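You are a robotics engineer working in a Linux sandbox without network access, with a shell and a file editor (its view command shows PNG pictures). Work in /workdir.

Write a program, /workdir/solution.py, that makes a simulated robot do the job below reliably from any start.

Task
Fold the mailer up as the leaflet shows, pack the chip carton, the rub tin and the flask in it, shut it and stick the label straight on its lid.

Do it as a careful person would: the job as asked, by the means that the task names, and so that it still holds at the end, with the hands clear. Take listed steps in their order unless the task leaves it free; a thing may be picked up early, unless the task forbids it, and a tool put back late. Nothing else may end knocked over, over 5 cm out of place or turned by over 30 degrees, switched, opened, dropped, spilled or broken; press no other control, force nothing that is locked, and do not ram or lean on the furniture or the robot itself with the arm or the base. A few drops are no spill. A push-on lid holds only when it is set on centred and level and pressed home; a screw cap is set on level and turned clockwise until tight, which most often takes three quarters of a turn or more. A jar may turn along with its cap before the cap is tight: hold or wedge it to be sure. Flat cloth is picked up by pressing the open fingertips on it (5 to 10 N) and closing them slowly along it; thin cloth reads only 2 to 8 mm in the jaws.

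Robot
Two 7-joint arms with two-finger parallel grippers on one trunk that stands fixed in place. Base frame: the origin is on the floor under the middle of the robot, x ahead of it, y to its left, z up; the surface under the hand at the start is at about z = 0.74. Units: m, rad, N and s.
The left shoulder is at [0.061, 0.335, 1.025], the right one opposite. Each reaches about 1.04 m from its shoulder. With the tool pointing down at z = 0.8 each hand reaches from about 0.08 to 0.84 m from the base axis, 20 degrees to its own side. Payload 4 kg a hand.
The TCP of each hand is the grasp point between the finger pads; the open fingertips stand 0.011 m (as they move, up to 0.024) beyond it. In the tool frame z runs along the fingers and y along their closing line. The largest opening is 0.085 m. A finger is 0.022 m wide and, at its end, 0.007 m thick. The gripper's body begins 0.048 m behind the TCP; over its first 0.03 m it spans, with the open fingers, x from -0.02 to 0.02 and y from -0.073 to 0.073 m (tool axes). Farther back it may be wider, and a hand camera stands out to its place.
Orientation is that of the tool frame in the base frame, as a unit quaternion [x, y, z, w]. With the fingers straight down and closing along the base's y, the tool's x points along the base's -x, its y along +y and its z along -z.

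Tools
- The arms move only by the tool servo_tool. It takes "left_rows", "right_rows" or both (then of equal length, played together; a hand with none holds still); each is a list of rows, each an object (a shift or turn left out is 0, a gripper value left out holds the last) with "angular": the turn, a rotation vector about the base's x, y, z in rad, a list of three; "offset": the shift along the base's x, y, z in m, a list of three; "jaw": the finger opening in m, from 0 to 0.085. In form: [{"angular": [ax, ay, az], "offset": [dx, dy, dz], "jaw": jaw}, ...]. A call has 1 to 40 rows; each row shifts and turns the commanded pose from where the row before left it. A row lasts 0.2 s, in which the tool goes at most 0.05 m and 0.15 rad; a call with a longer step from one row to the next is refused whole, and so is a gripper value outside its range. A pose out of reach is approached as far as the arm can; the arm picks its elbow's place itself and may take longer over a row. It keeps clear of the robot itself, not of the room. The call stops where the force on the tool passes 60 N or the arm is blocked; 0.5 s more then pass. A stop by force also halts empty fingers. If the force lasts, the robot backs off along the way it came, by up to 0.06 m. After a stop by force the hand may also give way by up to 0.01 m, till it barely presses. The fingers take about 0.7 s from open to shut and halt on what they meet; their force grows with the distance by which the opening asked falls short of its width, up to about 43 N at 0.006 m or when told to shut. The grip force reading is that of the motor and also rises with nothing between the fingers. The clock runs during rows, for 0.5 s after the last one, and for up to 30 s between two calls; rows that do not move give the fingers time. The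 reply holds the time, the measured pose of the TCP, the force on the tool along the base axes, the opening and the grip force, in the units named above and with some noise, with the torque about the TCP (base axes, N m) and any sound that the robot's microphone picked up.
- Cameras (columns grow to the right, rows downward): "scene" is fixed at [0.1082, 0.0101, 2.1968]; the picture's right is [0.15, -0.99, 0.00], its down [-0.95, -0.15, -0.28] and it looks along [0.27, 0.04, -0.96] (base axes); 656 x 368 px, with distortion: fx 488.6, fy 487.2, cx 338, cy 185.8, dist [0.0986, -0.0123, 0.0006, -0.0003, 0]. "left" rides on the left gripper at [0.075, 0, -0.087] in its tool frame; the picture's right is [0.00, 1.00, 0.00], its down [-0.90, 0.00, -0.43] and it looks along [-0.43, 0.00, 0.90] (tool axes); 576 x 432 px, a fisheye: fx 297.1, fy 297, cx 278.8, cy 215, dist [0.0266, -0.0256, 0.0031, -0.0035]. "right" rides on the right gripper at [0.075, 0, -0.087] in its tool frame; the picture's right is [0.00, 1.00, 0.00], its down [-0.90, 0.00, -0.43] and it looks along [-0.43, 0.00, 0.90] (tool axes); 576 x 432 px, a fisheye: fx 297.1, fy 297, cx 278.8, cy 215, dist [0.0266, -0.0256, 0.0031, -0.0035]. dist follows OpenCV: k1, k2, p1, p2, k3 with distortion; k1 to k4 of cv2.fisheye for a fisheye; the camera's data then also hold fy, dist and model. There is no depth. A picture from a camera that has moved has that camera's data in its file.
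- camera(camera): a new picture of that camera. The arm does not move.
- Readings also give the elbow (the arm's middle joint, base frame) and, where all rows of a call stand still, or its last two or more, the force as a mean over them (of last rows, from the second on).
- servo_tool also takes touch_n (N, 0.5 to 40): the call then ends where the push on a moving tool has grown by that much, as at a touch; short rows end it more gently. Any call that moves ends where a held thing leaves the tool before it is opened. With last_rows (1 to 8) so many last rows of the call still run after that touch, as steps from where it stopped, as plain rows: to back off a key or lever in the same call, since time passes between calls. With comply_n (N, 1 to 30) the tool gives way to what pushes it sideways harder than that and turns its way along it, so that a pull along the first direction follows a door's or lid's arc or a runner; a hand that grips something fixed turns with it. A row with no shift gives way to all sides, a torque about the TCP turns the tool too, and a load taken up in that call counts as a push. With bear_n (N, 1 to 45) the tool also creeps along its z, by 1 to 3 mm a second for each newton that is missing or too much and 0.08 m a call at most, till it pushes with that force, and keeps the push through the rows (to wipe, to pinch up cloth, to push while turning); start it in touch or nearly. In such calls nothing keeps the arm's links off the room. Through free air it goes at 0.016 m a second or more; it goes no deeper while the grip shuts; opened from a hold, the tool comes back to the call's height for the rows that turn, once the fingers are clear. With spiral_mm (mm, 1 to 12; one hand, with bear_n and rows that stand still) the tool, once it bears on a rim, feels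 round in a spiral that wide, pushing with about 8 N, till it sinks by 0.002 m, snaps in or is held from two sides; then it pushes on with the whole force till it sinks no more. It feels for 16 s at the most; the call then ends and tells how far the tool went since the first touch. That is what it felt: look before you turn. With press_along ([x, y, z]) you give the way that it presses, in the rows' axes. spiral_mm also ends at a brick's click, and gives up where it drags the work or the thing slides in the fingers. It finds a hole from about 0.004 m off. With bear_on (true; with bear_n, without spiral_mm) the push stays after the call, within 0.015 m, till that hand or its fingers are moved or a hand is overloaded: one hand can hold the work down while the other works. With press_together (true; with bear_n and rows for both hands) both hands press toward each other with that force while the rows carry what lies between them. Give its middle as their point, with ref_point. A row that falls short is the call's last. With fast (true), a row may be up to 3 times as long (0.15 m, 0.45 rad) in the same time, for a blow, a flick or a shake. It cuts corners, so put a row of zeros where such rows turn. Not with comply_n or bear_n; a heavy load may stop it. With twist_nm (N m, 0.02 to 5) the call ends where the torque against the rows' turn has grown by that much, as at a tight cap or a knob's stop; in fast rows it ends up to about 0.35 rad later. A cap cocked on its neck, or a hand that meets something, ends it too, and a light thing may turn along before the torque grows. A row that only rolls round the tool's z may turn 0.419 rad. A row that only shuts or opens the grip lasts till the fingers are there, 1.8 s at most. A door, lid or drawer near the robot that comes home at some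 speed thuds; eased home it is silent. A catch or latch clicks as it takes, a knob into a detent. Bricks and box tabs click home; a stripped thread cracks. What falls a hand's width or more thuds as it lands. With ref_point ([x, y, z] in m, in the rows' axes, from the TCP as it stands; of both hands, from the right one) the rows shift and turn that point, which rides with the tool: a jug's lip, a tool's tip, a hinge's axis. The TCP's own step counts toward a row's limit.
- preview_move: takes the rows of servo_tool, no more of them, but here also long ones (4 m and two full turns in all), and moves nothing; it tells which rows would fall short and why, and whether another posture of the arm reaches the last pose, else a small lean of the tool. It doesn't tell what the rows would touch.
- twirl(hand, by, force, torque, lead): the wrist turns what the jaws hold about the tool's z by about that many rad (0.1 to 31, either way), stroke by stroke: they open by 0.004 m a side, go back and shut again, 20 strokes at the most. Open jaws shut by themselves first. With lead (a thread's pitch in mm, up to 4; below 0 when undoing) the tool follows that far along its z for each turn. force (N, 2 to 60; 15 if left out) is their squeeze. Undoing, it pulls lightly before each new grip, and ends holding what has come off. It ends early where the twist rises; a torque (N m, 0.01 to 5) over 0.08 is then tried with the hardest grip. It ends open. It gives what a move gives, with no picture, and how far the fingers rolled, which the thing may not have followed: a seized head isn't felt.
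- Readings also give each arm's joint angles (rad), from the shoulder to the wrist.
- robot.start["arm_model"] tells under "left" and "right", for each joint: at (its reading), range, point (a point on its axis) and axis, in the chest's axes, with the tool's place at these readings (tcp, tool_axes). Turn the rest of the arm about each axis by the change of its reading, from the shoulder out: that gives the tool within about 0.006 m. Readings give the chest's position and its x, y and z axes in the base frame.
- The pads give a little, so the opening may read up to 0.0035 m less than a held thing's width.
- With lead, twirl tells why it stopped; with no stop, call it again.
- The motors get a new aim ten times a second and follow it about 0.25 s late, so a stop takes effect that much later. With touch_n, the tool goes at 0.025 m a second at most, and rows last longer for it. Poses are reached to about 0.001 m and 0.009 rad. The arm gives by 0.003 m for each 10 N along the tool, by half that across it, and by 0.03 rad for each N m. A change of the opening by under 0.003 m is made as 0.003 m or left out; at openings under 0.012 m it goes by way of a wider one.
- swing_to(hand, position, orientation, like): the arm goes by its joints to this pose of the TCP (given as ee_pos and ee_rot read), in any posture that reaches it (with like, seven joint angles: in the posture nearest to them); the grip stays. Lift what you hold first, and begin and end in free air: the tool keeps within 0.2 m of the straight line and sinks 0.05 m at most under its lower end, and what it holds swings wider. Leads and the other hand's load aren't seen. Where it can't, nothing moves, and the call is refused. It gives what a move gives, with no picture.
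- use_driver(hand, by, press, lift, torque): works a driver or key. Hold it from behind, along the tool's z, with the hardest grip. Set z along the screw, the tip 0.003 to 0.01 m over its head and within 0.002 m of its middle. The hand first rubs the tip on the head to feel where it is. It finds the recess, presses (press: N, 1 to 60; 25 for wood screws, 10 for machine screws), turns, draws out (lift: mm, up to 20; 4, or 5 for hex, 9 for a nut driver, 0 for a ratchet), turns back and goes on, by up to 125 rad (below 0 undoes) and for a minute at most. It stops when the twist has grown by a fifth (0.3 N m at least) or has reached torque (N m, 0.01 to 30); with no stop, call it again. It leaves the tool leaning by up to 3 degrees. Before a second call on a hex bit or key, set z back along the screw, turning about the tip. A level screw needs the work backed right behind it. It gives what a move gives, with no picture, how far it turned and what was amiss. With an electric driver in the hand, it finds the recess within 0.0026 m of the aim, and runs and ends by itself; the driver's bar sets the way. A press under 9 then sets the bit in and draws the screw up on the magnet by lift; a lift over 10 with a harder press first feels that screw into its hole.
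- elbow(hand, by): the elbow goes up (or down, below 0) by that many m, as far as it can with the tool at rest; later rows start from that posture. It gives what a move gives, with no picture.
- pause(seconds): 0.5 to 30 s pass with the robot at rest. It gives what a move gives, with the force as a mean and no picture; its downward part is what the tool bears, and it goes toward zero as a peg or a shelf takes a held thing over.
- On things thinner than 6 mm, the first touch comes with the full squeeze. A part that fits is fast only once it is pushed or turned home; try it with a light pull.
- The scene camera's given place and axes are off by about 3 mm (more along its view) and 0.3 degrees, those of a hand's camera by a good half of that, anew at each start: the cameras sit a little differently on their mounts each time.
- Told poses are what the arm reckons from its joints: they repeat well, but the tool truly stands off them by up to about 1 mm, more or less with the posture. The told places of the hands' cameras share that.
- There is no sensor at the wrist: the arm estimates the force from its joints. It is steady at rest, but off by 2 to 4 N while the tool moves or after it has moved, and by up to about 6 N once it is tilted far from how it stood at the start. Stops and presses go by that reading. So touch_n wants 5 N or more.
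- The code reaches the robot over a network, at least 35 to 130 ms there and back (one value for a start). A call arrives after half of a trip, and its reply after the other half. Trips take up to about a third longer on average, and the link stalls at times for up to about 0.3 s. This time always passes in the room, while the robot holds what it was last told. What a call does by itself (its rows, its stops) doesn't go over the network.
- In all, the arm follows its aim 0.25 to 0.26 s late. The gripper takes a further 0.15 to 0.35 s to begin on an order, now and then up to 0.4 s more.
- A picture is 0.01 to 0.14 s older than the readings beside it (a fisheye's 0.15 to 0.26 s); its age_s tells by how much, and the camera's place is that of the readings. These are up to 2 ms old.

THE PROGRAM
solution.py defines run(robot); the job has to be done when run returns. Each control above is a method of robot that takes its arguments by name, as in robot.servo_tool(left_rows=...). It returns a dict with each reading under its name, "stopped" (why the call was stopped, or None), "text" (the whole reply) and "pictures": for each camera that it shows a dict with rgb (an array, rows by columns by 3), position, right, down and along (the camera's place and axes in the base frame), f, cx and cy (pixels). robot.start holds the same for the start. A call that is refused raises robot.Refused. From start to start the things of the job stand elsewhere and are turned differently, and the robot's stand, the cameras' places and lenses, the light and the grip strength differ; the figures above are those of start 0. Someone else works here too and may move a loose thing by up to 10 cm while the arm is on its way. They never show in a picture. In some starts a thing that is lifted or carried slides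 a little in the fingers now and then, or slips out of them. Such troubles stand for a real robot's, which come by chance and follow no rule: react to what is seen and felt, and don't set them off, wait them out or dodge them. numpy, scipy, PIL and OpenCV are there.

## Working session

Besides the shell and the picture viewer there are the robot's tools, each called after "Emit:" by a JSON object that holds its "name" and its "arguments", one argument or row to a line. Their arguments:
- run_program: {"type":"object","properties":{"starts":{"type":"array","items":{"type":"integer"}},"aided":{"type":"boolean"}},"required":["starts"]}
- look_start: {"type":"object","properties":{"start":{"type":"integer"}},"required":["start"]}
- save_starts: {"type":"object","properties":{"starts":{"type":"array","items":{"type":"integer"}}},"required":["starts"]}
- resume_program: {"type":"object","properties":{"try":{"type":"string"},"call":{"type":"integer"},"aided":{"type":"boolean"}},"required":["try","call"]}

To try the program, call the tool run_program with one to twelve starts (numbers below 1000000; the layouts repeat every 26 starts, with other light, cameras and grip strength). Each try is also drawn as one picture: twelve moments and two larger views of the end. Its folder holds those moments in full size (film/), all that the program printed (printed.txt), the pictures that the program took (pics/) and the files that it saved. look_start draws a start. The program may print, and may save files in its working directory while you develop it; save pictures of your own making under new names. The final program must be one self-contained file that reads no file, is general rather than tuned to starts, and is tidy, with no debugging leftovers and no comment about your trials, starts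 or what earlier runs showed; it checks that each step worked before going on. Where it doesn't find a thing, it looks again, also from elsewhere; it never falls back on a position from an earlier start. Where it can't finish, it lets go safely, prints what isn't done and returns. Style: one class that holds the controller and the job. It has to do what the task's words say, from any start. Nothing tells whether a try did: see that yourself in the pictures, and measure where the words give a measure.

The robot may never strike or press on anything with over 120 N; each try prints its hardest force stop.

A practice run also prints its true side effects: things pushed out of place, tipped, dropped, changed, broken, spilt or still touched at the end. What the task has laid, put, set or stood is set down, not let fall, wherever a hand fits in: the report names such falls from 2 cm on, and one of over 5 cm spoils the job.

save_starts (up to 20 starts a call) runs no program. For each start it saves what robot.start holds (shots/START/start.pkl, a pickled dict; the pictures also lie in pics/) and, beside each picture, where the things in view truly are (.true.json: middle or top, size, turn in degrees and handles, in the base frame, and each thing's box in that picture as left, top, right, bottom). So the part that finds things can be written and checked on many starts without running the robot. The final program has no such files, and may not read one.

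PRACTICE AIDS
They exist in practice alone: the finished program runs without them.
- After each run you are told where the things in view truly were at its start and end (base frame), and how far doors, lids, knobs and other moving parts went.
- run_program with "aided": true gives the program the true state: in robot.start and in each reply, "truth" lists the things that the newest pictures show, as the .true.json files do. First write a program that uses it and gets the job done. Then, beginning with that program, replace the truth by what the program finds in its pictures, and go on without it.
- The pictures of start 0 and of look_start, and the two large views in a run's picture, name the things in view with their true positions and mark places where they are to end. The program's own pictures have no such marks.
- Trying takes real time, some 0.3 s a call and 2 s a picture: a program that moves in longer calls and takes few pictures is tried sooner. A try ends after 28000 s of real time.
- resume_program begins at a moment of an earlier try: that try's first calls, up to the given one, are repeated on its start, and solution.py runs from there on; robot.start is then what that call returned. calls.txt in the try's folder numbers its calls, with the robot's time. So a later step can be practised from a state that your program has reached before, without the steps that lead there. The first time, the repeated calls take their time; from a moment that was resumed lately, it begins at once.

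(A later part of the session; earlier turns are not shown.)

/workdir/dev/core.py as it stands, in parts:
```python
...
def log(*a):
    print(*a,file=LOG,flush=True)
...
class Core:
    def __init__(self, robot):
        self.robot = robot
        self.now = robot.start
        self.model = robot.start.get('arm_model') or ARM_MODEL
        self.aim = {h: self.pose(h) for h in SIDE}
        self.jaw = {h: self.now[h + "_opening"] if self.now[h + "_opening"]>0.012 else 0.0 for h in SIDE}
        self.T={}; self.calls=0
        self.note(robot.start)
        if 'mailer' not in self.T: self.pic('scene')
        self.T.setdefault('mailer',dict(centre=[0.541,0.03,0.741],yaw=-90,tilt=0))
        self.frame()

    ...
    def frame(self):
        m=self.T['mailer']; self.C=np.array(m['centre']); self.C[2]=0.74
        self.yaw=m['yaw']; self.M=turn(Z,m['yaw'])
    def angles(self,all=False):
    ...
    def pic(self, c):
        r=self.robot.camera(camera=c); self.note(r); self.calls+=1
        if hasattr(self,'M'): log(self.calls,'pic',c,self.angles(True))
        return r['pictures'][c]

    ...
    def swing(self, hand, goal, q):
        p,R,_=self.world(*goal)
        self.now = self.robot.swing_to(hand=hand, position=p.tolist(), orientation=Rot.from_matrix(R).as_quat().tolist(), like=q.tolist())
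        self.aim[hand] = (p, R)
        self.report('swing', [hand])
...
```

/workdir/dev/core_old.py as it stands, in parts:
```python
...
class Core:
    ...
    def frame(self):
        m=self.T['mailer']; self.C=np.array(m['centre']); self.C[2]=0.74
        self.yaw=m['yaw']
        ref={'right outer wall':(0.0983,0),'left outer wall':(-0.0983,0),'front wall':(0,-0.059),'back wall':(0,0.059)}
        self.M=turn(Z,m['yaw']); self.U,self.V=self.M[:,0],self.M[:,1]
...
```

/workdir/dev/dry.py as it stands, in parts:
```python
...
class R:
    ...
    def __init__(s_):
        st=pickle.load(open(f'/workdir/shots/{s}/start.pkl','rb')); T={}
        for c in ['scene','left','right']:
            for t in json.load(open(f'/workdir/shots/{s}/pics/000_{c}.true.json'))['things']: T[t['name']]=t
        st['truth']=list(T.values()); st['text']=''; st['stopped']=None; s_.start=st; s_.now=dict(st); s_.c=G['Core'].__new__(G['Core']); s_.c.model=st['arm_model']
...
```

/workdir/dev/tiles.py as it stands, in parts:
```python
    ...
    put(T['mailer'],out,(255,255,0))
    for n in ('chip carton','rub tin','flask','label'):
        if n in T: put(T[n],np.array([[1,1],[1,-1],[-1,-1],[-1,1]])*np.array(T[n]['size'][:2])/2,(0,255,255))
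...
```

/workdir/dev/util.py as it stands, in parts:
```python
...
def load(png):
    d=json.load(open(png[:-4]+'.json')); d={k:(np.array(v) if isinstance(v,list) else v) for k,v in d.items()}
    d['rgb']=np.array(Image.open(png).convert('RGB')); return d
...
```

```bash
cd /workdir; sed -n '/^def run/,$p' runs/011_start17/solution.py | cut -c1-190; cat runs/011_start17/log.txt | cut -c1-140 | head -12;  sed -n '/^def run/,$p' runs/012_start17/solution.py | cut -c1-190; grep drag runs/012_start17/log.txt | sed 's/stops so far.*|/|/' | cut -c1-140
```

```text
def run(robot):
    c=Core(robot)
    c.travel('left',[0.45,0.40,0.98],down(0))
    c.drag('right',[0.41,0.0],-125)
    c.travel('right',[0.5,-0.3,0.95],down(90),top=0.9)
    c.pic('scene'); U,V=c.U,c.V
    RL=tool(turn(U,45)@-Z,V)
    c.travel('left',*c.tcp(c.at(0,-0.03,0.018),RL,0.085),0.085,top=0.9)
    c.hold('left',30)
    jaw=0.03; h='right'
    c.travel(h,*c.hook(h,c.at(0.0,0.316,0.008),V,10,jaw,-U),top=0.85)
    c.pic('right')
    c.go(h,c.aim[h][0]-0.012*Z,speed=0.01,touch_n=5,tag='table')
    dz=c.aim[h][0]-c.hook(h,c.at(0,0.316,0),V,10,jaw,-U)[0]; log('dz',dz); dz=dz[2]
    c.go(h,*c.hook(h,c.at(0,0.3085-0.005,dz),V,10,jaw,-U),speed=0.02,tag='press')
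    for th,L,tilt in ((5,0.244,12),(10,0.243,17),(20,0.241,25),(35,0.238,30),(50,0.235,30),(70,0.232,30),(90,0.232,30),(105,0.232,30),(115,0.232,30)):
        t=np.radians(th)
        c.go(h,*c.hook(h,c.at(0,0.059+L*np.cos(t),dz+L*np.sin(t)),V,tilt,jaw,-U),speed=0.08,tag='arc%d'%th)
        if th==70: c.pic('scene')
    c.pic('scene')
    p=c.aim[h][0]
    c.go(h,p+0.06*V+0.015*Z,tag='back'); c.go(h,p+0.12*V+0.015*Z,tag='back');c.go(h,p+0.18*V+0.015*Z,tag='back')
    c.now=robot.pause(seconds=20); c.report('20s',['right'])
1.8 travel j7 2.83 l(-369,41,229) e(-0.3,-0.2,0.0) F(0,1,-1) o85.1  | 
    q [-1.031, 0.763, -1.511, 1.728, 0.771, 1.417, 2.534] sw54
7.8 travel j7 -1.14 r(-1,-0,12) e(-0.8,-0.0,0.0) F(-1,-1,2) o85.1  | 
    q [0.873, 0.836, 0.182, 1.588, -0.199, 0.737, -0.532] sw-6
10.4 hold r(-1,0,3) e(-0.9,0.1,-9.7) F(2,-3,12) o85.7  | 
12.4 drag r(23,-25,2) e(-4.1,2.2,-0.9) F(-4,2,10) o86.8  |  M(7,-4,0) y-1 t0
13.2  r(27,-28,24) e(4.3,-2.9,-7.1) F(1,-0,-0) o85.1 in row 1 (right hand): the held thing left the tool |  M(8,-5,1) y-1 t0
at [0.431 0.021 0.74 ] -87.0
16.4 travel j7 -2.13 r(325,52,199) e(1.1,-0.4,0.1) F(-0,-0,1) o85.1  | 
    q [0.585, 0.471, 0.764, 1.691, -0.356, 1.122, -1.29] sw-20
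23.8 travel j7 -2.53 l(1,-32,18) e(0.5,-1.5,0.4) F(0,1,1) o85.1  | 
    q [0.911, 0.934, -0.443, 2.192, 1.796, 1.107, -2.946] sw21
def run(robot):
    c=Core(robot)
    c.travel('left',[0.45,0.40,0.98],down(0))
    h='right'
    def trial(name,u,v,xdir,jaw,n,shift,rot,about=None,tilt=0):
        c.frame(); x=c.M@xdir; R=tool(-Z+np.tan(np.radians(tilt))*x,x); log(name)
        c.travel(h,*c.tcp(c.at(u,v,0.012),R,jaw),jaw,top=0.79)
        c.hold(h,n,on=False)
        p=c.aim[h][0]; o=p if about is None else c.at(*about)
        path=[(o+turn(Z,rot*t)@(p-o)+np.array(shift)*t,turn(Z,rot*t)@R) for t in np.linspace(0,1,11)[1:]]
        c.move(**{h:path},speed=0.05,spin=0.4,tag='drag',bear_n=n)
        c.go(h,c.aim[h][0]+0.03*Z); c.go(h,c.aim[h][0]+0.01*Z)
    trial('shift base',0,0,Y,0.085,12,[0,-0.04,0],0)
    trial('shift base 25',0,0,Y,0.085,25,[0,0.04,0],0)
    trial('shift closed',0,0,Y,0.0,12,[0.03,0,0],0)
    trial('turn inner',0.21,0,X,0.085,12,[0,0,0],-15,(0,0))
    trial('turn inner own',0.21,0,X,0.085,12,[0,0,0],15)
    trial('turn ear+outer',0.123,0.065,X,0.085,12,[0,0,0],-15,(0,0))
    trial('turn inner 25N',0.21,0,X,0.085,25,[0,0,0],15,(0,0))
    trial('turn base tilt',0,0,Y,0.085,12,[0,0,0],-15,None,15)
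12.4 drag r(34,-0,2) e(-5.1,2.3,-1.1) F(-5,-1,12) o86.8  |  M(17,-0,0) y1 t0
19.4 drag r(-1,0,3) e(38.8,-3.3,0.5) F(2,0,3) o85.7 in row 3 (right hand): the force on the tool passed its limit at 60 N (the readings are 
28.5 drag r(0,29,2) e(-2.4,-1.3,0.0) F(-1,-5,12)  |  M(-1,13,0) y0 t0
39.7 drag r(205,-49,1) e(-0.1,4.4,-1.1) F(0,6,10) o85.7  |  M(0,0,1) y-9 t0
47.9 drag r(210,-3,2) e(-1.4,-1.3,-1.0) F(-1,-0,10) o87.6  | 
56.7 drag r(134,35,2) e(-2.1,3.4,-1.1) F(-2,3,11) o86.8  |  M(2,-2,1) y-8 t0
65.7 drag r(203,50,1) e(-0.2,-4.5,-1.3) F(1,-11,26) o86.8  |  M(-0,-3,1) y10 t0
76.0 drag r(0,4,5) e(-0.4,3.5,-0.3) F(3,1,13) o86.1  | 
```

```bash
mkdir -p /workdir/dev/src; cd /workdir/dev/src
cat > 1_model.py <<'E'
"""Folds a mailer from its blank, packs three goods in it, shuts it and labels it.

A place is (x, y, yaw) on the table. A hand pose is (fingertip point, tool axes, jaw opening) in
the frame of the thing being worked on, with heights counted from the table. In the mailer's
frame X runs to the right, Y from the front wall toward the lid and Z up. Angles are in degrees,
and a side is -1 for left and 1 for right.
"""
import re

import cv2
import numpy as np
from scipy.spatial import cKDTree
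from scipy.spatial.transform import Rotation

X, Y, Z = np.eye(3)
HANDS = {-1: "left", 1: "right"}
SIDES = {"left": -1, "right": 1}
JOINT_LIMITS = np.array([3.054, 2.199, 3.054, 2.53, 3.054, 2.042, 3.054])
JOINT_MARGINS = np.array([0.2, 0.1, 0.2, 0.06, 0.3, 0.08, 0.3])
OPEN = 0.085
FINGER = np.array([(x, y, z) for x in (-0.011, 0.011) for y, z in ((0, 0), (0.007, 0), (0.012, -0.005))])
FINGERS = np.vstack([FINGER, FINGER * [1, -1, 1]])

TABLE_Z = 0.74
SQUARE = -90.0  # yaw of a mailer whose front wall faces the robot
CARD = 0.003
GOODS = {"chip carton": (0.095, 0.052), "rub tin": (0.091, 0.055), "flask": (0.099, 0.046)}
GOODS_HEIGHT = 0.016
LABEL = (0.092, 0.096)
FEEDER = (0.12, 0.118)
FEEDER_HEIGHT = 0.075
FEEDER_BEHIND_LABEL = 0.035


def vec(*values):
    return np.array(values, float)


def unit(v):
    return np.asarray(v, float) / np.linalg.norm(v)


def sin(degrees):
    return np.sin(np.radians(degrees))


def cos(degrees):
    return np.cos(np.radians(degrees))


def wrap(degrees):
    return (degrees + 180) % 360 - 180


def span(first, last, step=6):
    return np.linspace(first, last, int(abs(last - first) / step) + 2)


def turn(axis, degrees):
    k = np.array([[0, -axis[2], axis[1]], [axis[2], 0, -axis[0]], [-axis[1], axis[0], 0]])
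    return np.eye(3) + sin(degrees) * k + (1 - cos(degrees)) * k @ k


def rotvec(rotation):
    return Rotation.from_matrix(rotation).as_rotvec()


def tool(fingers, camera):
    """Tool axes with the fingers along one direction and the camera toward another."""
    z = unit(fingers)
    x = unit(camera - z * np.dot(camera, z))
    return np.column_stack([x, np.cross(z, x), z])


def lean(camera, toward_x=0.0, toward_y=0.0):
    """Tool axes pointing down, the wrist leaning toward +X and +Y by the given angles."""
    return tool(-vec(np.tan(np.radians(toward_x)), np.tan(np.radians(toward_y)), 1), camera)


def tip_length(jaw):
    """How far the fingertips stand beyond the TCP."""
    return 0.011 + 0.93 * (np.sqrt(0.0571 ** 2 - (0.0376 - (OPEN - jaw) / 2) ** 2) - 0.043)


def put(place, points):
    """Points of a thing at a place, in the base frame."""
    return np.asarray(points) @ turn(Z, place[2]).T + vec(place[0], place[1], TABLE_Z)


def rectangle(size, middle=(0.0, 0.0), height=0.0):
    return np.array([(middle[0] + a * size[0] / 2, middle[1] + b * size[1] / 2, height)
                     for a, b in ((-1, -1), (1, -1), (1, 1), (-1, 1))])


def rim(outline, step):
    """Points along a flat outline, and the outward directions there."""
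    ends = np.roll(outline, -1, 0)
    sense = np.sign(np.cross(outline, ends)[:, 2].sum())
    points, outward = [], []
    for a, b in zip(outline, ends):
        n = int(np.linalg.norm(b - a) / step) + 1
        points += [a + (b - a) * (i + 0.5) / n for i in range(n)]
        outward += [sense * unit(np.cross(b - a, Z))] * n
    return np.array(points), np.array(outward)


def filling(outline, step):
    """Points spread over a flat outline."""
    low, high = outline.min(0), outline.max(0)
    grid = [(x, y) for x in np.arange(low[0] + step / 3, high[0], step)
            for y in np.arange(low[1] + step / 3, high[1], step)]
    contour = outline[:, :2].astype(np.float32)
    inside = [(x, y, low[2]) for x, y in grid if cv2.pointPolygonTest(contour, (x, y), False) >= 0]
    return np.array(inside).reshape(-1, 3)


def blank_panels():
    """name: (parent, point on the crease, direction away from it, outline) in the flat blank."""
    def whole(half):
        return np.array([(u, v, 0) for u, v in half] + [(-u, v, 0) for u, v in half[::-1]])

    def part(points, s, t=1):
        return np.array([(s * u, t * v, 0) for u, v in points])

    def strip(s, inner, outer, inner_half, outer_half):
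        return part([(inner, -inner_half), (outer, -outer_half), (outer, outer_half), (inner, inner_half)], s)

    ear = [(0.095, 0.1275), (0.125, 0.125), (0.149, 0.112), (0.149, 0.066), (0.145, 0.062), (0.095, 0.062)]
    wing = [(0.087, 0.132), (0.105, 0.138), (0.127, 0.153), (0.148, 0.181), (0.148, 0.216), (0.087, 0.237)]
    tuck = [(0.083, 0.2446), (0.083, 0.285), (0.076, 0.302), (0.06, 0.3085)]
    panels = {"base": (None, None, None, whole([(0.0983, -0.059), (0.0983, 0.059)])),
              "front wall": ("base", -0.059 * Y, -Y, whole([(0.096, -0.059), (0.096, -0.1293)])),
              "back wall": ("base", 0.059 * Y, Y, whole([(0.096, 0.059), (0.096, 0.1301)])),
              "lid": ("back wall", 0.1301 * Y, Y, whole([(0.088, 0.1301), (0.088, 0.2446)])),
              "tuck": ("lid", 0.2446 * Y, Y, whole(tuck))}
    for s, side in HANDS.items():
        out = s * X
        panels[f"{side} front ear"] = "front wall", 0.095 * out, out, part(ear, s, -1)
        panels[f"{side} back ear"] = "back wall", 0.095 * out, out, part(ear, s)
        panels[f"{side} outer wall"] = "base", 0.0983 * out, out, strip(s, 0.0983, 0.1693, 0.0603, 0.0603)
        panels[f"{side} wall top"] = f"{side} outer wall", 0.1693 * out, out, strip(s, 0.1693, 0.1762, 0.0603, 0.0563)
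        panels[f"{side} inner wall"] = f"{side} wall top", 0.1762 * out, out, strip(s, 0.1762, 0.2445, 0.0563, 0.053)
        panels[f"{side} wing"] = "lid", 0.087 * out, out, part(wing, s)
    return panels


PANELS = blank_panels()
OUTLINES = {name: panel[3] for name, panel in PANELS.items()}
RIMS = {name: rim(outline, 0.007) for name, outline in OUTLINES.items()}
FILLINGS = {name: filling(outline, 0.015) for name, outline in OUTLINES.items()}


def fold(bends):
    """name: (rotation, shift) that takes each panel from the flat blank to where the bends put it."""
    moves = {"base": (np.eye(3), np.zeros(3))}
    for name, (parent, crease, away, _) in list(PANELS.items())[1:]:
        rotation, shift = moves[parent]
        pivot = crease + CARD / 2 * Z
        bend = turn(vec(away[1], -away[0], 0), bends[name])
        moves[name] = rotation @ bend, shift + rotation @ (pivot - bend @ pivot)
    return moves


def folded(points, place, bends):
    """The points given for each panel, in the base frame."""
    return {name: put(place, points[name] @ rotation.T + shift) for name, (rotation, shift) in fold(bends).items()}


def project(view, points):
    """Pixels at which a hand camera's fisheye shows the points."""
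    x, y, z = np.moveaxis((points - view["position"]) @ view["axes"], -1, 0)
    radius = np.hypot(x, y) + 1e-12
    angle = np.minimum(np.arctan2(radius, z), 1.4)
    scale = angle * np.polyval(np.r_[view["dist"][::-1], 1], angle ** 2) / radius
    return np.stack([view["f"] * x * scale + view["cx"], view["fy"] * y * scale + view["cy"]], -1)


def sample(image, pixels):
    flat = pixels.reshape(-1, 2).astype(np.float32)
    padded = np.resize(flat, (len(flat) // 512 + 1, 512, 2))
    values = cv2.remap(image.astype(np.float32), padded, None, cv2.INTER_LINEAR)
    return values.reshape(-1, *image.shape[2:])[:len(flat)].reshape(pixels.shape[:-1] + image.shape[2:])


def grid(low, high, step, height=0.0):
    """Base frame points of a level map; its rows run along x and its columns along y."""
    xs, ys = np.meshgrid(np.arange(low[0], high[0], step), np.arange(low[1], high[1], step), indexing="ij")
    return np.dstack([xs, ys, np.full(xs.shape, TABLE_Z + height)])


def paint(cells, outlines):
    """Which cells of a map lie within any of the outlines."""
    step = cells[1, 0, 0] - cells[0, 0, 0]
    mask = np.zeros(cells.shape[:2], np.uint8)
    for outline in outlines:
        corners = (outline[:, :2] - cells[0, 0, :2])[:, ::-1] / step
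        cv2.fillPoly(mask, [np.round(corners * 16).astype(np.int32)], 1, shift=4)
    return mask > 0


def distance(cells, mask):
    """How far each cell of a map is from the masked ones."""
    return cv2.distanceTransform((~mask).astype(np.uint8), cv2.DIST_L2, 5) * (cells[1, 0, 0] - cells[0, 0, 0])


def match(cells, evidence, outlines, band, yaws):
    """For each cell, the best score and yaw of a shape with evidence in it and none just around it."""
    step = cells[1, 0, 0] - cells[0, 0, 0]
    size = step * np.ceil((max(np.linalg.norm(outline, axis=1).max() for outline in outlines) + band) / step)
    stencil = grid((-size, -size), (size + step / 2, size + step / 2), step)
    scores = []
    for yaw in yaws:
        inside = paint(stencil, [put((0, 0, yaw), outline) for outline in outlines])
        around = (distance(stencil, inside) <= band) & ~inside
        kernel = inside / inside.sum() - 0.6 * around / around.sum()
        scores.append(cv2.filter2D(evidence.astype(np.float32), -1, kernel, borderType=cv2.BORDER_CONSTANT))
    return np.max(scores, 0), np.asarray(yaws)[np.argmax(scores, 0)]
E
cat > /workdir/dev/t_feat.py <<'E'
exec(open('/workdir/dev/src/1_model.py').read())
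import pickle,json,glob,sys
from PIL import Image
def view(pic,jaw=0.085):
    v={k:pic[k] for k in ('f','fy','cx','cy')}; v['dist']=np.array(pic['dist']); v['position']=np.array(pic['position']); v['axes']=np.column_stack([pic['right'],pic['down'],pic['along']])
    rows,cols=np.mgrid[:432,:576]; dx,dy=(cols-v['cx'])/v['f'],(rows-v['cy'])/v['f']
    v['valid']=(np.hypot(dx,dy)<0.96)&((dy<0.11)|((abs(dx)<0.28)&(dy<0.53)))
    px=project(v,grid((0.4,-0.5),(0.72,0.5),0.012)).reshape(-1,2); rgb=pic['rgb'].astype(np.float32)+4
    c=sample(rgb,px)[sample(v['valid'],px)>0.99]
    if len(c)<50: return None
    c=c[(c[:,1]>0.6*np.percentile(c[:,1],80))&(c[:,0]<1.3*c[:,1])]
    v['tab']=np.median(c,0); v['rgb']=rgb/v['tab']; return v
np.set_printoptions(precision=2,suppress=True,linewidth=200)
tiles={n:[] for n in list(GOODS)+['label']}; stats={n:[] for n in GOODS}
for d in sorted(glob.glob('/workdir/shots/*')):
    st=pickle.load(open(d+'/start.pkl','rb'))
    for h in SIDES:
        v=view(st['pictures'][h]); 
        if v is None: continue
        for t in json.load(open(f'{d}/pics/000_{h}.true.json'))['things']:
            if t['name'] in tiles:
                g=grid((-0.07,-0.07),(0.07,0.07),0.002,0); g[...,2]=0.075 if t['name']=='label' else 0.012
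                if t['name']=='label': g[...,:2]*=1.6
                px=project(v,put((*t['centre'][:2],t['yaw']),g))
                if sample(v['valid'],px).mean()>0.97:
                    im=sample(v['rgb'],px); tiles[t['name']].append(im)
                    if t['name'] in stats:
                        m=im[15:55,25:45].reshape(-1,3); L=np.log(m); stats[t['name']].append([np.median(m[:,1]),np.percentile(m[:,1],85),np.mean((L[:,0]+L[:,1])/2-L[:,2]),np.mean(L[:,0]-L[:,1]),np.percentile(L[:,0]-L[:,1],85),v['tab'][1]])
for n,s in stats.items(): s=np.array(s); print(n,len(s),s.min(0),s.max(0))
rows=[np.hstack((t+[np.zeros_like(t[0])]*20)[:20]) for t in tiles.values()]
Image.fromarray(np.clip(np.vstack([r[:70,:1400] for r in rows])*180,0,255).astype(np.uint8)).save('/workdir/pics/a.png')
E
python /workdir/dev/t_feat.py
```

```text
chip carton 32 [  0.96   1.06   0.15   0.04   0.15 151.12] [  1.19   1.23   0.24   0.12   0.24 220.81]
rub tin 36 [  0.31   0.59   0.24   0.15   0.19 151.12] [  0.46   0.82   0.57   0.28   0.35 220.81]
flask 26 [  0.95   1.15   0.05   0.11   0.24 145.44] [  1.09   1.35   0.13   0.2    0.5  220.81]
```

View /workdir/pics/a.png

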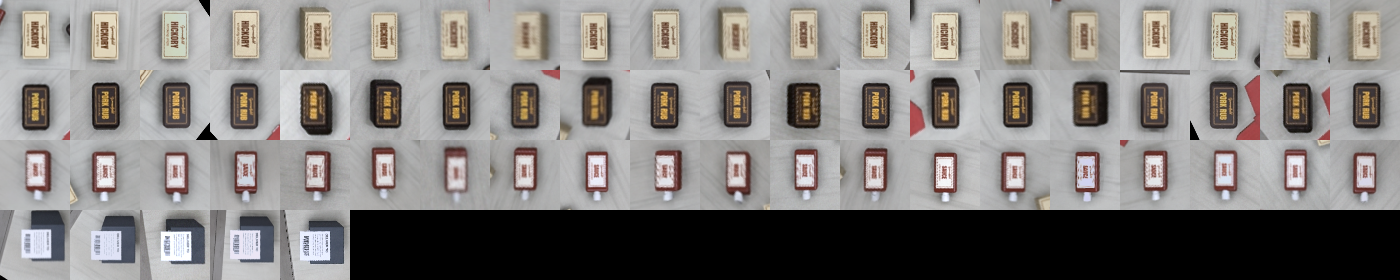

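```bash
cd /workdir/dev/src
python - <<'E'
s=open('1_model.py').read()
s=s.replace('''RIMS = {name: rim(outline, 0.007) for name, outline in OUTLINES.items()}
FILLINGS = {name: filling(outline, 0.015) for name, outline in OUTLINES.items()}
''','''RIMS = {name: rim(outline, 0.007) for name, outline in OUTLINES.items()}
FILLINGS = {name: filling(outline, 0.015) for name, outline in OUTLINES.items()}
HINGES = list(PANELS)[1:]
''')
a=s.index('def rim('); b=s.index('def filling(')
s=s[:a]+'''def rim(outline, step, thickness=CARD):
    """Points round a flat outline: on its underside, on its top and a little farther along it."""
    points, ahead = [], []
    for a, b in zip(outline, np.roll(outline, -1, 0)):
        n = int(np.linalg.norm(b - a) / step) + 1
        points += [a + (b - a) * (i + 0.5) / n for i in range(n)]
        ahead += [0.001 * unit(b - a)] * n
    points = np.array(points)
    return np.array([points, points + thickness * Z, points + ahead])


'''+s[b:]
s=s.replace('''    for name, (parent, crease, away, _) in list(PANELS.items())[1:]:
''','''    for name in HINGES:
        parent, crease, away, _ = PANELS[name]
''')
s=s.replace('''    """The points given for each panel, in the base frame."""
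    return {name: put(place, points[name] @ rotation.T + shift) for name, (rotation, shift) in fold(bends).items()}
''','''    """The points given for each panel, in the base frame, as a list by panel."""
    return [put(place, points[name] @ rotation.T + shift) for name, (rotation, shift) in fold(bends).items()]
''')
s=s.replace('''def sample(image''','''def silhouette(view, rims):
    """The pixels of a view that panels with these rims cover."""
    mask = np.zeros(view["valid"].shape, np.uint8)
    pixels = np.round(project(view, np.hstack(rims)[:2]) * 8).astype(np.int32)
    for panel in np.split(pixels, np.cumsum([r.shape[1] for r in rims])[:-1], axis=1):
        for face in panel:
            cv2.fillPoly(mask, [np.ascontiguousarray(face)], 1, shift=3)
    return mask > 0


def remount(view, error):
    """The view from a camera that is off its told place by a shift and a turn in its own axes."""
    return dict(view, position=view["position"] + view["axes"] @ error[:3],
                axes=view["axes"] @ Rotation.from_rotvec(error[3:]).as_matrix())


def ramp(values, low, high):
    return np.clip((values - low) / (high - low), 0, 1)


def tints(rgb):
    """Lightness, redness and yellowness of colours that are relative to the table's."""
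    red, green, blue = np.moveaxis(np.log(np.maximum(rgb, 0.01)), -1, 0)
    return rgb[..., 1], red - green, green - blue


def sample(image''')
s=s.replace('''def put(place''','''def hull(pose):
    """Centres and radii of balls that enclose the gripper, its camera and the wrist."""
    tip, axes, jaw = pose
    end = tip_length(jaw)
    balls = [(0, 0, -0.07, 0.028), (0, 0, -0.11, 0.042), (-0.04, 0, -0.1, 0.024), (0.085, 0, -0.1, 0.024),
             (0, 0, -0.17, 0.048), (0, 0, -0.24, 0.048), (0, 0, -0.31, 0.052)]
    for s in HANDS:
        balls += [(0, s * (jaw / 2 + 0.005), end - back, 0.012) for back in (0.011, 0.029)]
        balls += [(0, s * (0.022 + 0.37 * jaw), -0.04, 0.018), (0, s * (0.036 + 0.2 * jaw), -0.066, 0.021),
                  (0.052, s * 0.024, -0.145, 0.028)]
    balls = np.array(balls)
    return tip + (balls[:, :3] - end * Z) @ axes.T, balls[:, 3]


def put(place''')
open('1_model.py','w').write(s)
E
cat > 3_sight.py <<'E'

    # Seeing

    def view(self, hand):
        """A picture from a hand's camera, its colours relative to the table's and the robot masked out."""
        self.pause(0.5)
        picture = self.robot.camera(camera=hand)["pictures"][hand]
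        view = {key: np.array(picture[key]) for key in ("f", "fy", "cx", "cy", "dist", "position")}
        view.update(hand=hand, axes=np.column_stack([picture["right"], picture["down"], picture["along"]]))
        view = remount(view, self.mounts[hand])
        rgb = picture["rgb"].astype(np.float32) + 4
        rows, columns = np.indices(rgb.shape[:2])
        across, down = (columns - view["cx"]) / view["f"], (rows - view["cy"]) / view["f"]
        valid = down < 0.05
        if self.now[hand + "_opening"] > 0.07:
            valid = (down < 0.11) | ((abs(across) < 3.2 * self.now[hand + "_opening"]) & (down < 0.53))
        valid = (valid & (np.hypot(across, down) < 0.96)).astype(np.uint8)
        for centre, radius in zip(*self.arm(HANDS[-SIDES[hand]])):
            ray = centre - view["position"]
            if unit(ray) @ view["axes"][:, 2] > 0.2:
                size = 1.3 * view["f"] * radius / np.linalg.norm(ray)
                cv2.circle(valid, project(view, centre).astype(int).tolist(), int(size) + 2, 0, -1)
        view["valid"] = valid > 0
        pixels = project(view, grid((0.4, -0.5), (0.72, 0.5), 0.012)).reshape(-1, 2)
        colours = sample(rgb, pixels)[sample(valid, pixels) > 0.99]
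        colours = colours[colours[:, 0] < 1.3 * colours[:, 1]]
        if len(colours) > 150:
            self.table_colour[hand] = np.median(colours[colours[:, 1] > 0.6 * np.percentile(colours[:, 1], 80)], 0)
        view["rgb"] = rgb / self.table_colour[hand]
        view["light"], view["redness"], _ = tints(cv2.GaussianBlur(view["rgb"], (0, 0), 0.8))
        return view

    @staticmethod
    def mosaic(views, cells):
        """The colours at the cells of a map, mostly from the nearest view, and which cells were seen."""
        colours, weights = 0, 0
        for view in views:
            pixels = project(view, cells)
            weight = (sample(view["valid"], pixels) > 0.99) / np.linalg.norm(cells - view["position"], axis=-1) ** 10
            colours, weights = colours + weight[..., None] * sample(view["rgb"], pixels), weights + weight
        return (colours + 1e-9) / (weights[..., None] + 1e-9), weights > 0

    @staticmethod
    def edges(view, rims, image, inside, outside, reach):
        """Pairs the rim points on a model's silhouette with the nearest edges of the image.

        Returns the points' indices, the edges' pixels and normals, and how many points were tried.
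        """
        low, high, ahead = project(view, np.hstack(rims))
        normal = (ahead - low)[:, ::-1] * [1, -1]
        normal /= np.linalg.norm(normal, axis=1, keepdims=True) + 1e-9
        mask, middle = silhouette(view, rims), (low + high) / 2
        sense = np.round(sample(mask, middle - 4 * normal) - sample(mask, middle + 4 * normal))
        normal *= sense[:, None]
        face = (((high - low) * normal).sum(1) > 0).astype(int)
        pixel = np.where(face[:, None], high, low)
        tried = np.flatnonzero((sense != 0) & (sample(mask, pixel + 1.5 * normal) < 0.5)
                               & (sample(view["valid"], pixel + 4 * normal) > 0.99)
                               & (sample(view["valid"], pixel - 4 * normal) > 0.99))
        steps = np.arange(-reach, reach + 0.1, 0.5)
        line = pixel[tried, None] + steps[:, None] * normal[tried, None]
        out = normal[tried, None]
        drop = sample(image, line - 1.2 * out) - sample(image, line + 1.2 * out)
        proper = (sample(inside, line - 3 * out) > 0.5) & (sample(outside, line + 3 * out) > 0.5)
        best = np.argmax(drop * proper * (1 - 0.3 * abs(steps) / reach), 1)
        peak = drop[np.arange(len(best)), best]
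        found = proper[np.arange(len(best)), best] & (peak > 0.06) & (abs(steps[best]) < reach)
        weight = np.maximum(drop - 0.6 * peak[:, None], 0) * (abs(steps - steps[best, None]) < 2.6)
        offset = (weight @ steps) / (weight.sum(1) + 1e-9)
        kept = tried[found]
        return (face[kept], kept), pixel[kept] + offset[found, None] * normal[kept], normal[kept], len(tried)

    def align(self, views, images, model, guess, spread, calibrate=False):
        """Fits the values of a model, which gives rims, to the edges in views.

        Returns the values, their uncertainty and the share of the silhouette that lies on edges.
        With calibrate, the cameras' mounting errors are fitted too, and kept.
        """
        n = len(guess)
        first = np.r_[guess, np.zeros(12 * calibrate)]
        prior = np.diag(1 / np.r_[spread, np.ones(12 * calibrate)] ** 2)
        if calibrate:
            prior[n:, n:] = self.mount_information
        nudges = np.diag(np.r_[spread, np.full(12 * calibrate, 0.002)] * 0.01)

        def cameras(values):
            errors = dict(zip(SIDES, values[n:].reshape(2, -1)))
            return [remount(view, errors[view["hand"]]) for view in views] if calibrate else views

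        def misses(values, pairs):
            points = np.hstack(model(values[:n]))
            return np.concatenate([((project(view, points[index]) - pixel) * normal).sum(1)
                                   for view, (index, pixel, normal, _) in zip(cameras(values), pairs)])

        values = first.copy()
        for reach in (10, 7, 5, 4, 4):
            rims = model(values[:n])
            pairs = [self.edges(view, rims, *image, reach) for view, image in zip(cameras(values), images)]
            miss = misses(values, pairs)
            slopes = np.array([(misses(values + d, pairs) - miss) / d.sum() for d in nudges]).T
            step = np.zeros(len(values))
            for _ in range(6):
                weighted = slopes.T * 0.5 / (1 + ((miss + slopes @ step) / (0.25 * reach)) ** 2) ** 2
                information = weighted @ slopes + prior
                step = -np.linalg.solve(information, weighted @ miss + prior @ (values - first))
            values += step
        covariance = np.linalg.inv(information)
        share = np.sum(abs(miss + slopes @ step) < 1.5) / max(sum(pair[3] for pair in pairs), 30)
        if calibrate and share > 0.6:
            self.mount_information = np.linalg.inv(covariance[n:, n:])
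            for hand, error in zip(SIDES, values[n:].reshape(2, -1)):
                self.mounts[hand] += error
            views[:] = cameras(values)
        return values[:n], np.sqrt(np.diag(covariance))[:n], share

    def fit_mailer(self, views, place, loose, calibrate=False):
        """Finds the mailer near a place; loose says by how much each named bend may be off.

        Returns its place, its bends and the share of its outline that the views bear out.
        """
        def bends(values):
            return {**self.bends, **dict(zip(loose, values[3:]))}

        def model(values):
            return folded(RIMS, values[:3], bends(values))

        def mismatch(values):
            rims = model(values)
            gain = sum(v[silhouette(view, rims)].sum() for view, v in zip(views, votes))
            return -gain + 25 * np.abs((values - guess) / spread).sum()

        votes = [view["valid"] * ((view["redness"] > 0.35) - 1.0 * (view["redness"] < 0.2) * (view["light"] > 0.3))
                 for view in views]
        guess = np.r_[place, [self.bends[name] for name in loose]]
        spread = np.r_[0.02, 0.02, 8, list(loose.values())]
        values, least = guess, mismatch(guess)
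        for scale in (2, 1, 0.5, 0.25, 0.12):
            for _ in range(8):
                before = least
                for step in np.diag(spread * scale):
                    for trial in (values + step, values - step):
                        if (cost := mismatch(trial)) < least:
                            values, least = trial, cost
                            break
                if least == before:
                    break
        images = [(view["rgb"][..., 0] - view["rgb"][..., 1], view["redness"] > 0.35,
                   (view["redness"] < 0.25) & (view["light"] > 0.3)) for view in views]
        values, doubt, share = self.align(views, images, model, values, np.minimum(spread, 10), calibrate)
        sure = max(doubt[:2]) < 0.0015 and doubt[2] < 0.8
        return vec(*values[:2], wrap(values[2])), bends(values), share * sure

    def find_blank(self, views):
        cells = grid((0.05, -0.55), (1.0, 0.55), 0.006)
        redness = tints(self.mosaic(views, cells)[0])[1]
        scores, yaws = match(cells, redness > 0.35, list(OUTLINES.values()), 0.03, range(-180, 180, 5))
        best = np.unravel_index(scores.argmax(), scores.shape)
        place, _, share = self.fit_mailer(views, vec(*cells[best][:2], yaws[best]), {}, calibrate=True)
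        if share > 0.6:
            self.box = place

    def find_table(self, views):
        """The table's front and left edges, and how far back it is free of the leaflet."""
        def steepest(values, cells, axis):
            rise = cv2.Sobel(np.log(values + 0.05), cv2.CV_64F, axis, 1 - axis, ksize=5)
            inner = cv2.erode(seen.astype(np.uint8), np.ones((5, 5))) > 0
            strength = (np.clip(rise * (1 - 2 * axis), -5, 12) * inner).sum(1 - axis)
            return np.take(cells[..., axis], 0, 1 - axis)[strength.argmax()]

        cells = grid((0.12, -0.5), (0.48, 0.5), 0.004)
        colours, seen = self.mosaic(views, cells)
        seen &= tints(colours)[1] < 0.2
        front = steepest(colours[..., 1], cells, 0)
        cells = grid((front + 0.02, 0.4), (front + 0.45, 0.8), 0.004)
        colours, seen = self.mosaic(views, cells)
        left = steepest(colours[..., 1], cells, 1)
        cells = grid((front + 0.38, -0.35), (front + 0.65, 0.35), 0.004)
        colours, seen = self.mosaic(views, cells)
        light, redness, yellowness = tints(cv2.GaussianBlur(colours, (0, 0), 1))
        paper = seen & (light > 0.7) & (redness + 2 * yellowness < -0.09)
        rows = np.flatnonzero(paper.sum(1) * 0.004 > 0.07)
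        self.front, self.left, self.back = front, left, cells[rows[0] if len(rows) else -1, 0, 0] - 0.01

    def find_goods(self, views, names):
        """Notes the places of those of the named goods that the views show, and returns their names."""
        rims = folded(RIMS, self.box, self.bends)
        views = [dict(view, valid=view["valid"] & ~silhouette(view, rims)) for view in views]
        cells = grid((self.front - 0.05, -0.1), (self.back + 0.03, self.left + 0.05), 0.0025, GOODS_HEIGHT - 0.004)
        colours, seen = self.mosaic(views, cells)
        light, redness, yellowness = tints(cv2.GaussianBlur(colours, (0, 0), 0.7))
        cream = ramp(yellowness, 0.03, 0.08) * ramp(light, 0.45, 0.65) * ramp(redness, 0.5, 0.3)
        dark = np.maximum(ramp(light, 0.65, 0.5), ramp(yellowness, 0.25, 0.45))
        dark *= ramp(redness, 0.65, 0.45) * ramp(redness + yellowness, 0, 0.08)
        bars = [rectangle((0.078, 0.005), (0, s * 0.021)) for s in HANDS]
        ring = bars + [rectangle((0.008, 0.046), (s * 0.035, 0)) for s in HANDS]
        looks = {"chip carton": (cream, [rectangle(GOODS["chip carton"])]),
                 "rub tin": (dark, [rectangle(GOODS["rub tin"])]), "flask": (ramp(redness, 0.15, 0.5), ring)}
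        on_table = (cells[..., 0] > self.front) & (cells[..., 0] < self.back - 0.015) & (cells[..., 1] < self.left)
        found = []
        for name in names:
            evidence, outlines = looks[name]
            scores, yaws = match(cells, evidence * seen, outlines, 0.014, range(0, 180, 3))
            best = np.unravel_index((scores * on_table).argmax(), scores.shape)
            place = vec(*cells[best][:2], yaws[best])
            if scores[best] > 0.45 and seen[paint(cells, [put(place, rectangle(GOODS[name]))])].mean() > 0.88:
                self.goods[name] = place
                found.append(name)
        return found

    def find_label(self, views):
        """Notes the place of the label on its feeder, its Y pointing away from the end that overhangs."""
        cells = grid((self.front - 0.08, -0.7), (self.back + 0.03, 0.05), 0.003, FEEDER_HEIGHT)
        colours, seen = self.mosaic(views, cells)
        light, redness, yellowness = tints(colours)
        slate = seen * ramp(light, 0.65, 0.5) * ramp(redness + yellowness, -0.08, -0.2)
        paper = seen * ramp(light, 0.6, 0.8)
        back = FEEDER_BEHIND_LABEL + FEEDER[1] / 2
        frame = [rectangle((FEEDER[0], back - 0.05), (0, (back + 0.05) / 2))]
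        frame += [rectangle((0.012, 0.074), (s * 0.053, 0.013)) for s in HANDS]
        yaws = range(-180, 180, 4)
        scores, turned = match(cells, slate, frame, 0.006, yaws)
        scores += 0.5 * match(cells, paper, [rectangle((0.085, 0.085))], 0.006, [0])[0]
        best = np.unravel_index(scores.argmax(), scores.shape)
        images = [(view["rgb"][..., 1], view["light"] > 0.7, view["light"] < 0.6) for view in views]
        sheet = rim(rectangle(LABEL, height=FEEDER_HEIGHT), 0.003, 0)
        sheet = sheet[:, sheet[0, :, 1] > -0.022]
        place, _, share = self.align(views, images, lambda values: [put(values, sheet)],
                                     vec(*cells[best][:2], turned[best]), vec(0.01, 0.01, 8))
        if scores[best] > 0.6 and share > 0.5:
            self.label = place
        return scores[best] > 0.6 and share > 0.5
E
cat > /workdir/dev/off.py <<'E'
"""offline harness for the perception"""
import pickle,json,glob,sys,time
from PIL import Image
exec(open('/workdir/dev/src/1_model.py').read())
np.set_printoptions(precision=3,suppress=True,linewidth=200)
exec('class Sight:\n'+open('/workdir/dev/src/3_sight.py').read())
class Off(Sight):
    def __init__(s):
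        s.mounts={h:np.zeros(6) for h in SIDES}; s.mount_information=np.diag(1/np.tile([0.002]*3+[0.0035]*3,2)**2)
        s.table_colour={h:np.full(3,190.) for h in SIDES}; s.bends=dict.fromkeys(HINGES,0.0); s.goods={}; s.box=s.label=None; s.robot=s
    def pause(s,t): pass
    def camera(s,camera): return {'pictures':{camera:s.pic}}
    def arm(s,h):
        R=Rotation.from_quat(s.now[h+'_ee_rot']).as_matrix(); j=s.now[h+'_opening']; c,r=hull((np.array(s.now[h+'_ee_pos'])+R[:,2]*tip_length(j),R,j))
        fore=np.linspace(np.array(s.now[h+'_ee_pos'])-0.31*R[:,2],s.now[h+'_elbow'],6)
        return np.vstack([c,fore]),np.r_[r,[0.055]*6]
    def see(s,h,pic,now): s.pic,s.now=pic,now; return s.view(h)
def err(p,t,per=360): return '(%.1f,%.1f,%.1f)'%(*((p[:2]-t['centre'][:2])*1000),(p[2]-t['yaw']+per/2)%per-per/2)
E
cat > /workdir/dev/t_sur.py <<'E'
exec(open('/workdir/dev/off.py').read())
for n in (1,12,20):
    L,T=pickle.load(open(f'/workdir/runs/054_start{n}/survey.pkl','rb')); c=Off(); t0=time.time()
    V=[c.see(h,p,r) for _,h,p,r in L[:4]]
    c.find_blank(V); t1=time.time(); c.find_table(V); c.find_goods(V,GOODS); t2=time.time(); c.find_label(V)
    print(n,'%.1f %.1f %.1f'%(t1-t0,t2-t1,time.time()-t2),'box',err(c.box,T['mailer']),'table %.3f %.3f %.3f'%(c.front,c.left,c.back),[err(p,T[k],180) for k,p in c.goods.items()],c.label is not None and err(c.label,T['label']))
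    print('  ',{h:m*1000 for h,m in c.mounts.items()})
    for tag,h,p,r in L[4:]:
        v=c.see(h,p,r); pl,b,sh=c.fit_mailer([v],c.box+[0.03,0.02,5],{}); print('    ',tag,h,(pl-c.box)*[1000,1000,1],'%.2f'%sh)
E
python /workdir/dev/t_sur.py
```

```text
1 0.5 0.7 0.3 box (0.2,0.7,0.4) table 0.212 0.580 0.626 ['(0.0,0.5,3.0)'] (-444.2,-213.3,97.8)
   {'left': array([ 1.178, -0.667, -1.216, -0.454,  2.159,  0.739]), 'right': array([ 0.306,  0.274,  0.111, -2.666,  0.688, -2.498])}
     c1 right [ 0.999  1.273 -0.054] 0.97
     c2 right [ 0.548 -2.211  0.124] 0.90
     c1 left [-0.2   -0.471  0.11 ] 0.92
     c2 left [ 0.388  1.03  -0.014] 0.97
12 0.5 1.0 0.3 box (-1.0,-0.3,0.2) table 0.212 0.528 0.758 ['(5.5,-1.5,2.0)', '(3.5,-0.5,-3.0)', '(8.0,-2.0,-5.0)'] (-0.9,1.1,-0.1)
   {'left': array([ 1.092, -0.105, -2.234, -0.551,  0.352,  1.665]), 'right': array([ 0.295, -1.274, -0.853, -4.135, -2.406,  1.244])}
     c1 right [0.047 0.166 0.095] 0.96
     c2 right [-0.511  0.047  0.109] 0.94
     c1 left [ 0.808  0.92  -0.075] 0.89
     c2 left [ 2.697  1.447 -0.117] 0.97
20 0.4 0.7 0.2 box (1.0,2.3,0.1) table 0.212 0.676 0.582 ['(3.0,2.5,-2.0)', '(2.5,1.0,-1.0)'] (-365.0,-319.1,90.9)
   {'left': array([-0.02 , -0.098, -3.246, -5.782,  1.325, -0.396]), 'right': array([ 1.849, -2.18 , -1.218, -2.41 ,  2.098,  1.525])}
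     c1 right [ 1.643 -0.23   0.035] 0.92
     c2 right [-0.443 -4.128  0.201] 0.97
     c1 left [ 0.071 -0.985 -0.013] 0.97
     c2 left [ 0.545 -0.814 -0.183] 0.91
```

```bash
cd /workdir; cat > dev/t_out.py <<'E'
exec(open('/workdir/dev/off.py').read())
ims=[];mos=[]
for n in (1,12,20):
    L,T=pickle.load(open(f'/workdir/runs/054_start{n}/survey.pkl','rb')); c=Off()
    V=[c.see(h,p,r) for _,h,p,r in L]
    col,seen=c.mosaic(V[:4],grid((0.1,-0.75),(1.0,0.8),0.003)); mos.append((col*seen[...,None])[::-1,::-1])
    c.find_blank(V); print(n,err(c.box,T['mailer']),{h:m*1000 for h,m in c.mounts.items()})
    for v in V:
        pl,b,sh=c.fit_mailer([v],c.box,{}); print('    ',(pl-c.box)*[1000,1000,1],'%.2f'%sh,end='')
    print()
    g=grid((-0.26,-0.15),(0.26,0.32),0.0005); g[...,2]=0.002
    for v in V[4:]:
        px=project(v,put(c.box,g)); ims.append((sample(ramp(v['rgb'][...,0]-v['rgb'][...,1],0,0.6),px),sample(v['valid'],px)*(sample(v['light'],px)>0.2)/np.linalg.norm(put(c.box,g)-v['position'],axis=-1)**4))
a=sum(i*w for i,w in ims); w=sum(w for i,w in ims)
a=(a[520:]+a[1:521][::-1])/(w[520:]+w[1:521][::-1]+1e-9); np.save('/tmp/half.npy',a)
im=cv2.cvtColor((a*255).astype(np.uint8),cv2.COLOR_GRAY2RGB)
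for o in OUTLINES.values(): cv2.polylines(im,[np.round((o[:,1::-1]+[0.15,0])/0.0005*8).astype(np.int32)],True,(255,0,0),1,shift=3)
Image.fromarray(im).save('/workdir/pics/a.png')
Image.fromarray(np.clip(np.hstack(mos)*180,0,255).astype(np.uint8)).save('/workdir/pics/b.png')
from skimage import measure
E
python dev/t_out.py 2>&1 | grep -v skimage | head -8; python - <<'E'
import numpy as np,cv2
a=np.load('/tmp/half.npy'); b=cv2.resize(a,None,fx=4,fy=4,interpolation=cv2.INTER_CUBIC)
lev=np.median(a[50:150,200:400])/2
c=max(cv2.findContours((b>lev).astype(np.uint8),cv2.RETR_EXTERNAL,cv2.CHAIN_APPROX_NONE)[0],key=len)
p=cv2.approxPolyDP(c,3,True)[:,0]
print([(round((y-1.5)/4*0.5,1),round((x-1.5)/4*0.5-150,1)) for x,y in p.tolist()])
E
```

```text
1 (0.4,0.7,0.4) {'left': array([ 1.552, -0.235, -0.536, -0.086,  0.689,  0.387]), 'right': array([-0.997,  0.745,  1.797, -3.034,  3.43 , -1.787])}
     [ 0.122  0.651 -0.011] 0.90     [-0.228 -0.444  0.005] 0.97     [-0.453  0.403  0.01 ] 0.96     [-0.434 -1.119 -0.025] 0.87     [ 0.404  0.004 -0.042] 0.96     [ 0.295 -0.82   0.069] 0.91     [-0.261  0.087  0.084] 0.91     [ 0.011  0.475 -0.037] 0.98
12 (-0.9,-0.1,0.1) {'left': array([-0.952,  1.752, -2.444,  2.326,  1.844,  0.251]), 'right': array([-0.115, -1.161, -0.985, -3.905, -1.944,  3.206])}
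     [2.076 0.369 0.272] 0.99     [ 0.022 -0.07   0.087] 0.98     [-0.565  0.042  0.109] 1.00     [-0.14  -0.173 -0.052] 0.99     [-0.17  -0.003  0.057] 0.97     [-0.615 -0.005  0.075] 0.96     [2.431 1.938 0.144] 0.79     [0.673 0.625 0.103] 0.98
20 (1.3,1.4,0.0) {'left': array([-0.874,  0.024, -2.953, -4.993,  2.668, -0.429]), 'right': array([ 1.479, -0.986, -0.047, -1.041,  1.992,  2.311])}
     [-0.012  0.74   0.062] 0.98     [ 0.778 -0.044  0.14 ] 0.97     [-0.474  1.264 -0.01 ] 0.99     [-0.529 -0.359  0.018] 0.98     [ 0.62  -0.255  0.018] 0.93     [-0.368 -2.264  0.197] 0.95     [ 0.114 -0.17   0.05 ] 0.97     [-0.038  0.079 -0.105] 0.92
Traceback (most recent call last):
  File "/workdir/dev/t_out.py", line 20, in <module>
[(13.8, -130.2), (89.7, -130.1), (93.9, -129.6), (98.1, -127.7), (121.3, -126.4), (126.4, -125.3), (147.3, -113.4), (149.4, -110.7), (149.7, -70.4), (148.8, -66.1), (145.4, -61.8), (146.1, -60.9), (148.3, -60.4), (167.4, -60.3), (169.2, -59.2), (170.9, -56.6), (173.7, -55.9), (190.9, -55.9), (241.3, -53.8), (243.7, -52.9), (244.8, -51.4), (245.2, -45.3), (246.7, -40.2), (245.9, -31.3), (246.6, -22.7), (244.8, -17.1), (244.6, 15.6), (244.9, 18.2), (246.3, 21.1), (246.3, 40.3), (245.1, 43.2), (244.8, 48.9), (243.9, 51.8), (240.9, 52.9), (188.3, 55.3), (172.8, 55.4), (171.1, 55.9), (168.6, 59.3), (166.4, 59.9), (150.7, 59.9), (145.6, 60.9), (145.4, 62.1), (148.7, 65.6), (149.7, 68.9), (149.6, 109.1), (148.4, 112.3), (124.9, 125.3), (98.4, 127.2), (95.9, 127.9), (93.3, 129.8), (89.8, 130.4), (88.8, 131.2), (88.7, 131.9), (89.7, 132.9), (97.1, 134.2), (106.9, 138.1), (115.8, 143.7), (128.8, 155.2), (140.9, 170.2), (146.9, 178.9), (148.4, 182.7), (148.4, 213.9), (147.4, 216.1), (105.8, 231.4), (89.7, 236.6), (88.1, 237.8), (86.4, 242.9), (82.7, 245.4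), (81.8, 247.4), (81.9, 284.6), (81.3, 290.8), (79.9, 296.2), (76.3, 301.9), (71.4, 305.9), (67.7, 307.8), (60.9, 308.9), (-0.2, 308.8), (-0.2, -119.4), (3.3, -119.9), (6.3, -121.4), (8.9, -124.1), (11.1, -128.8), (12.2, -129.8)]
```

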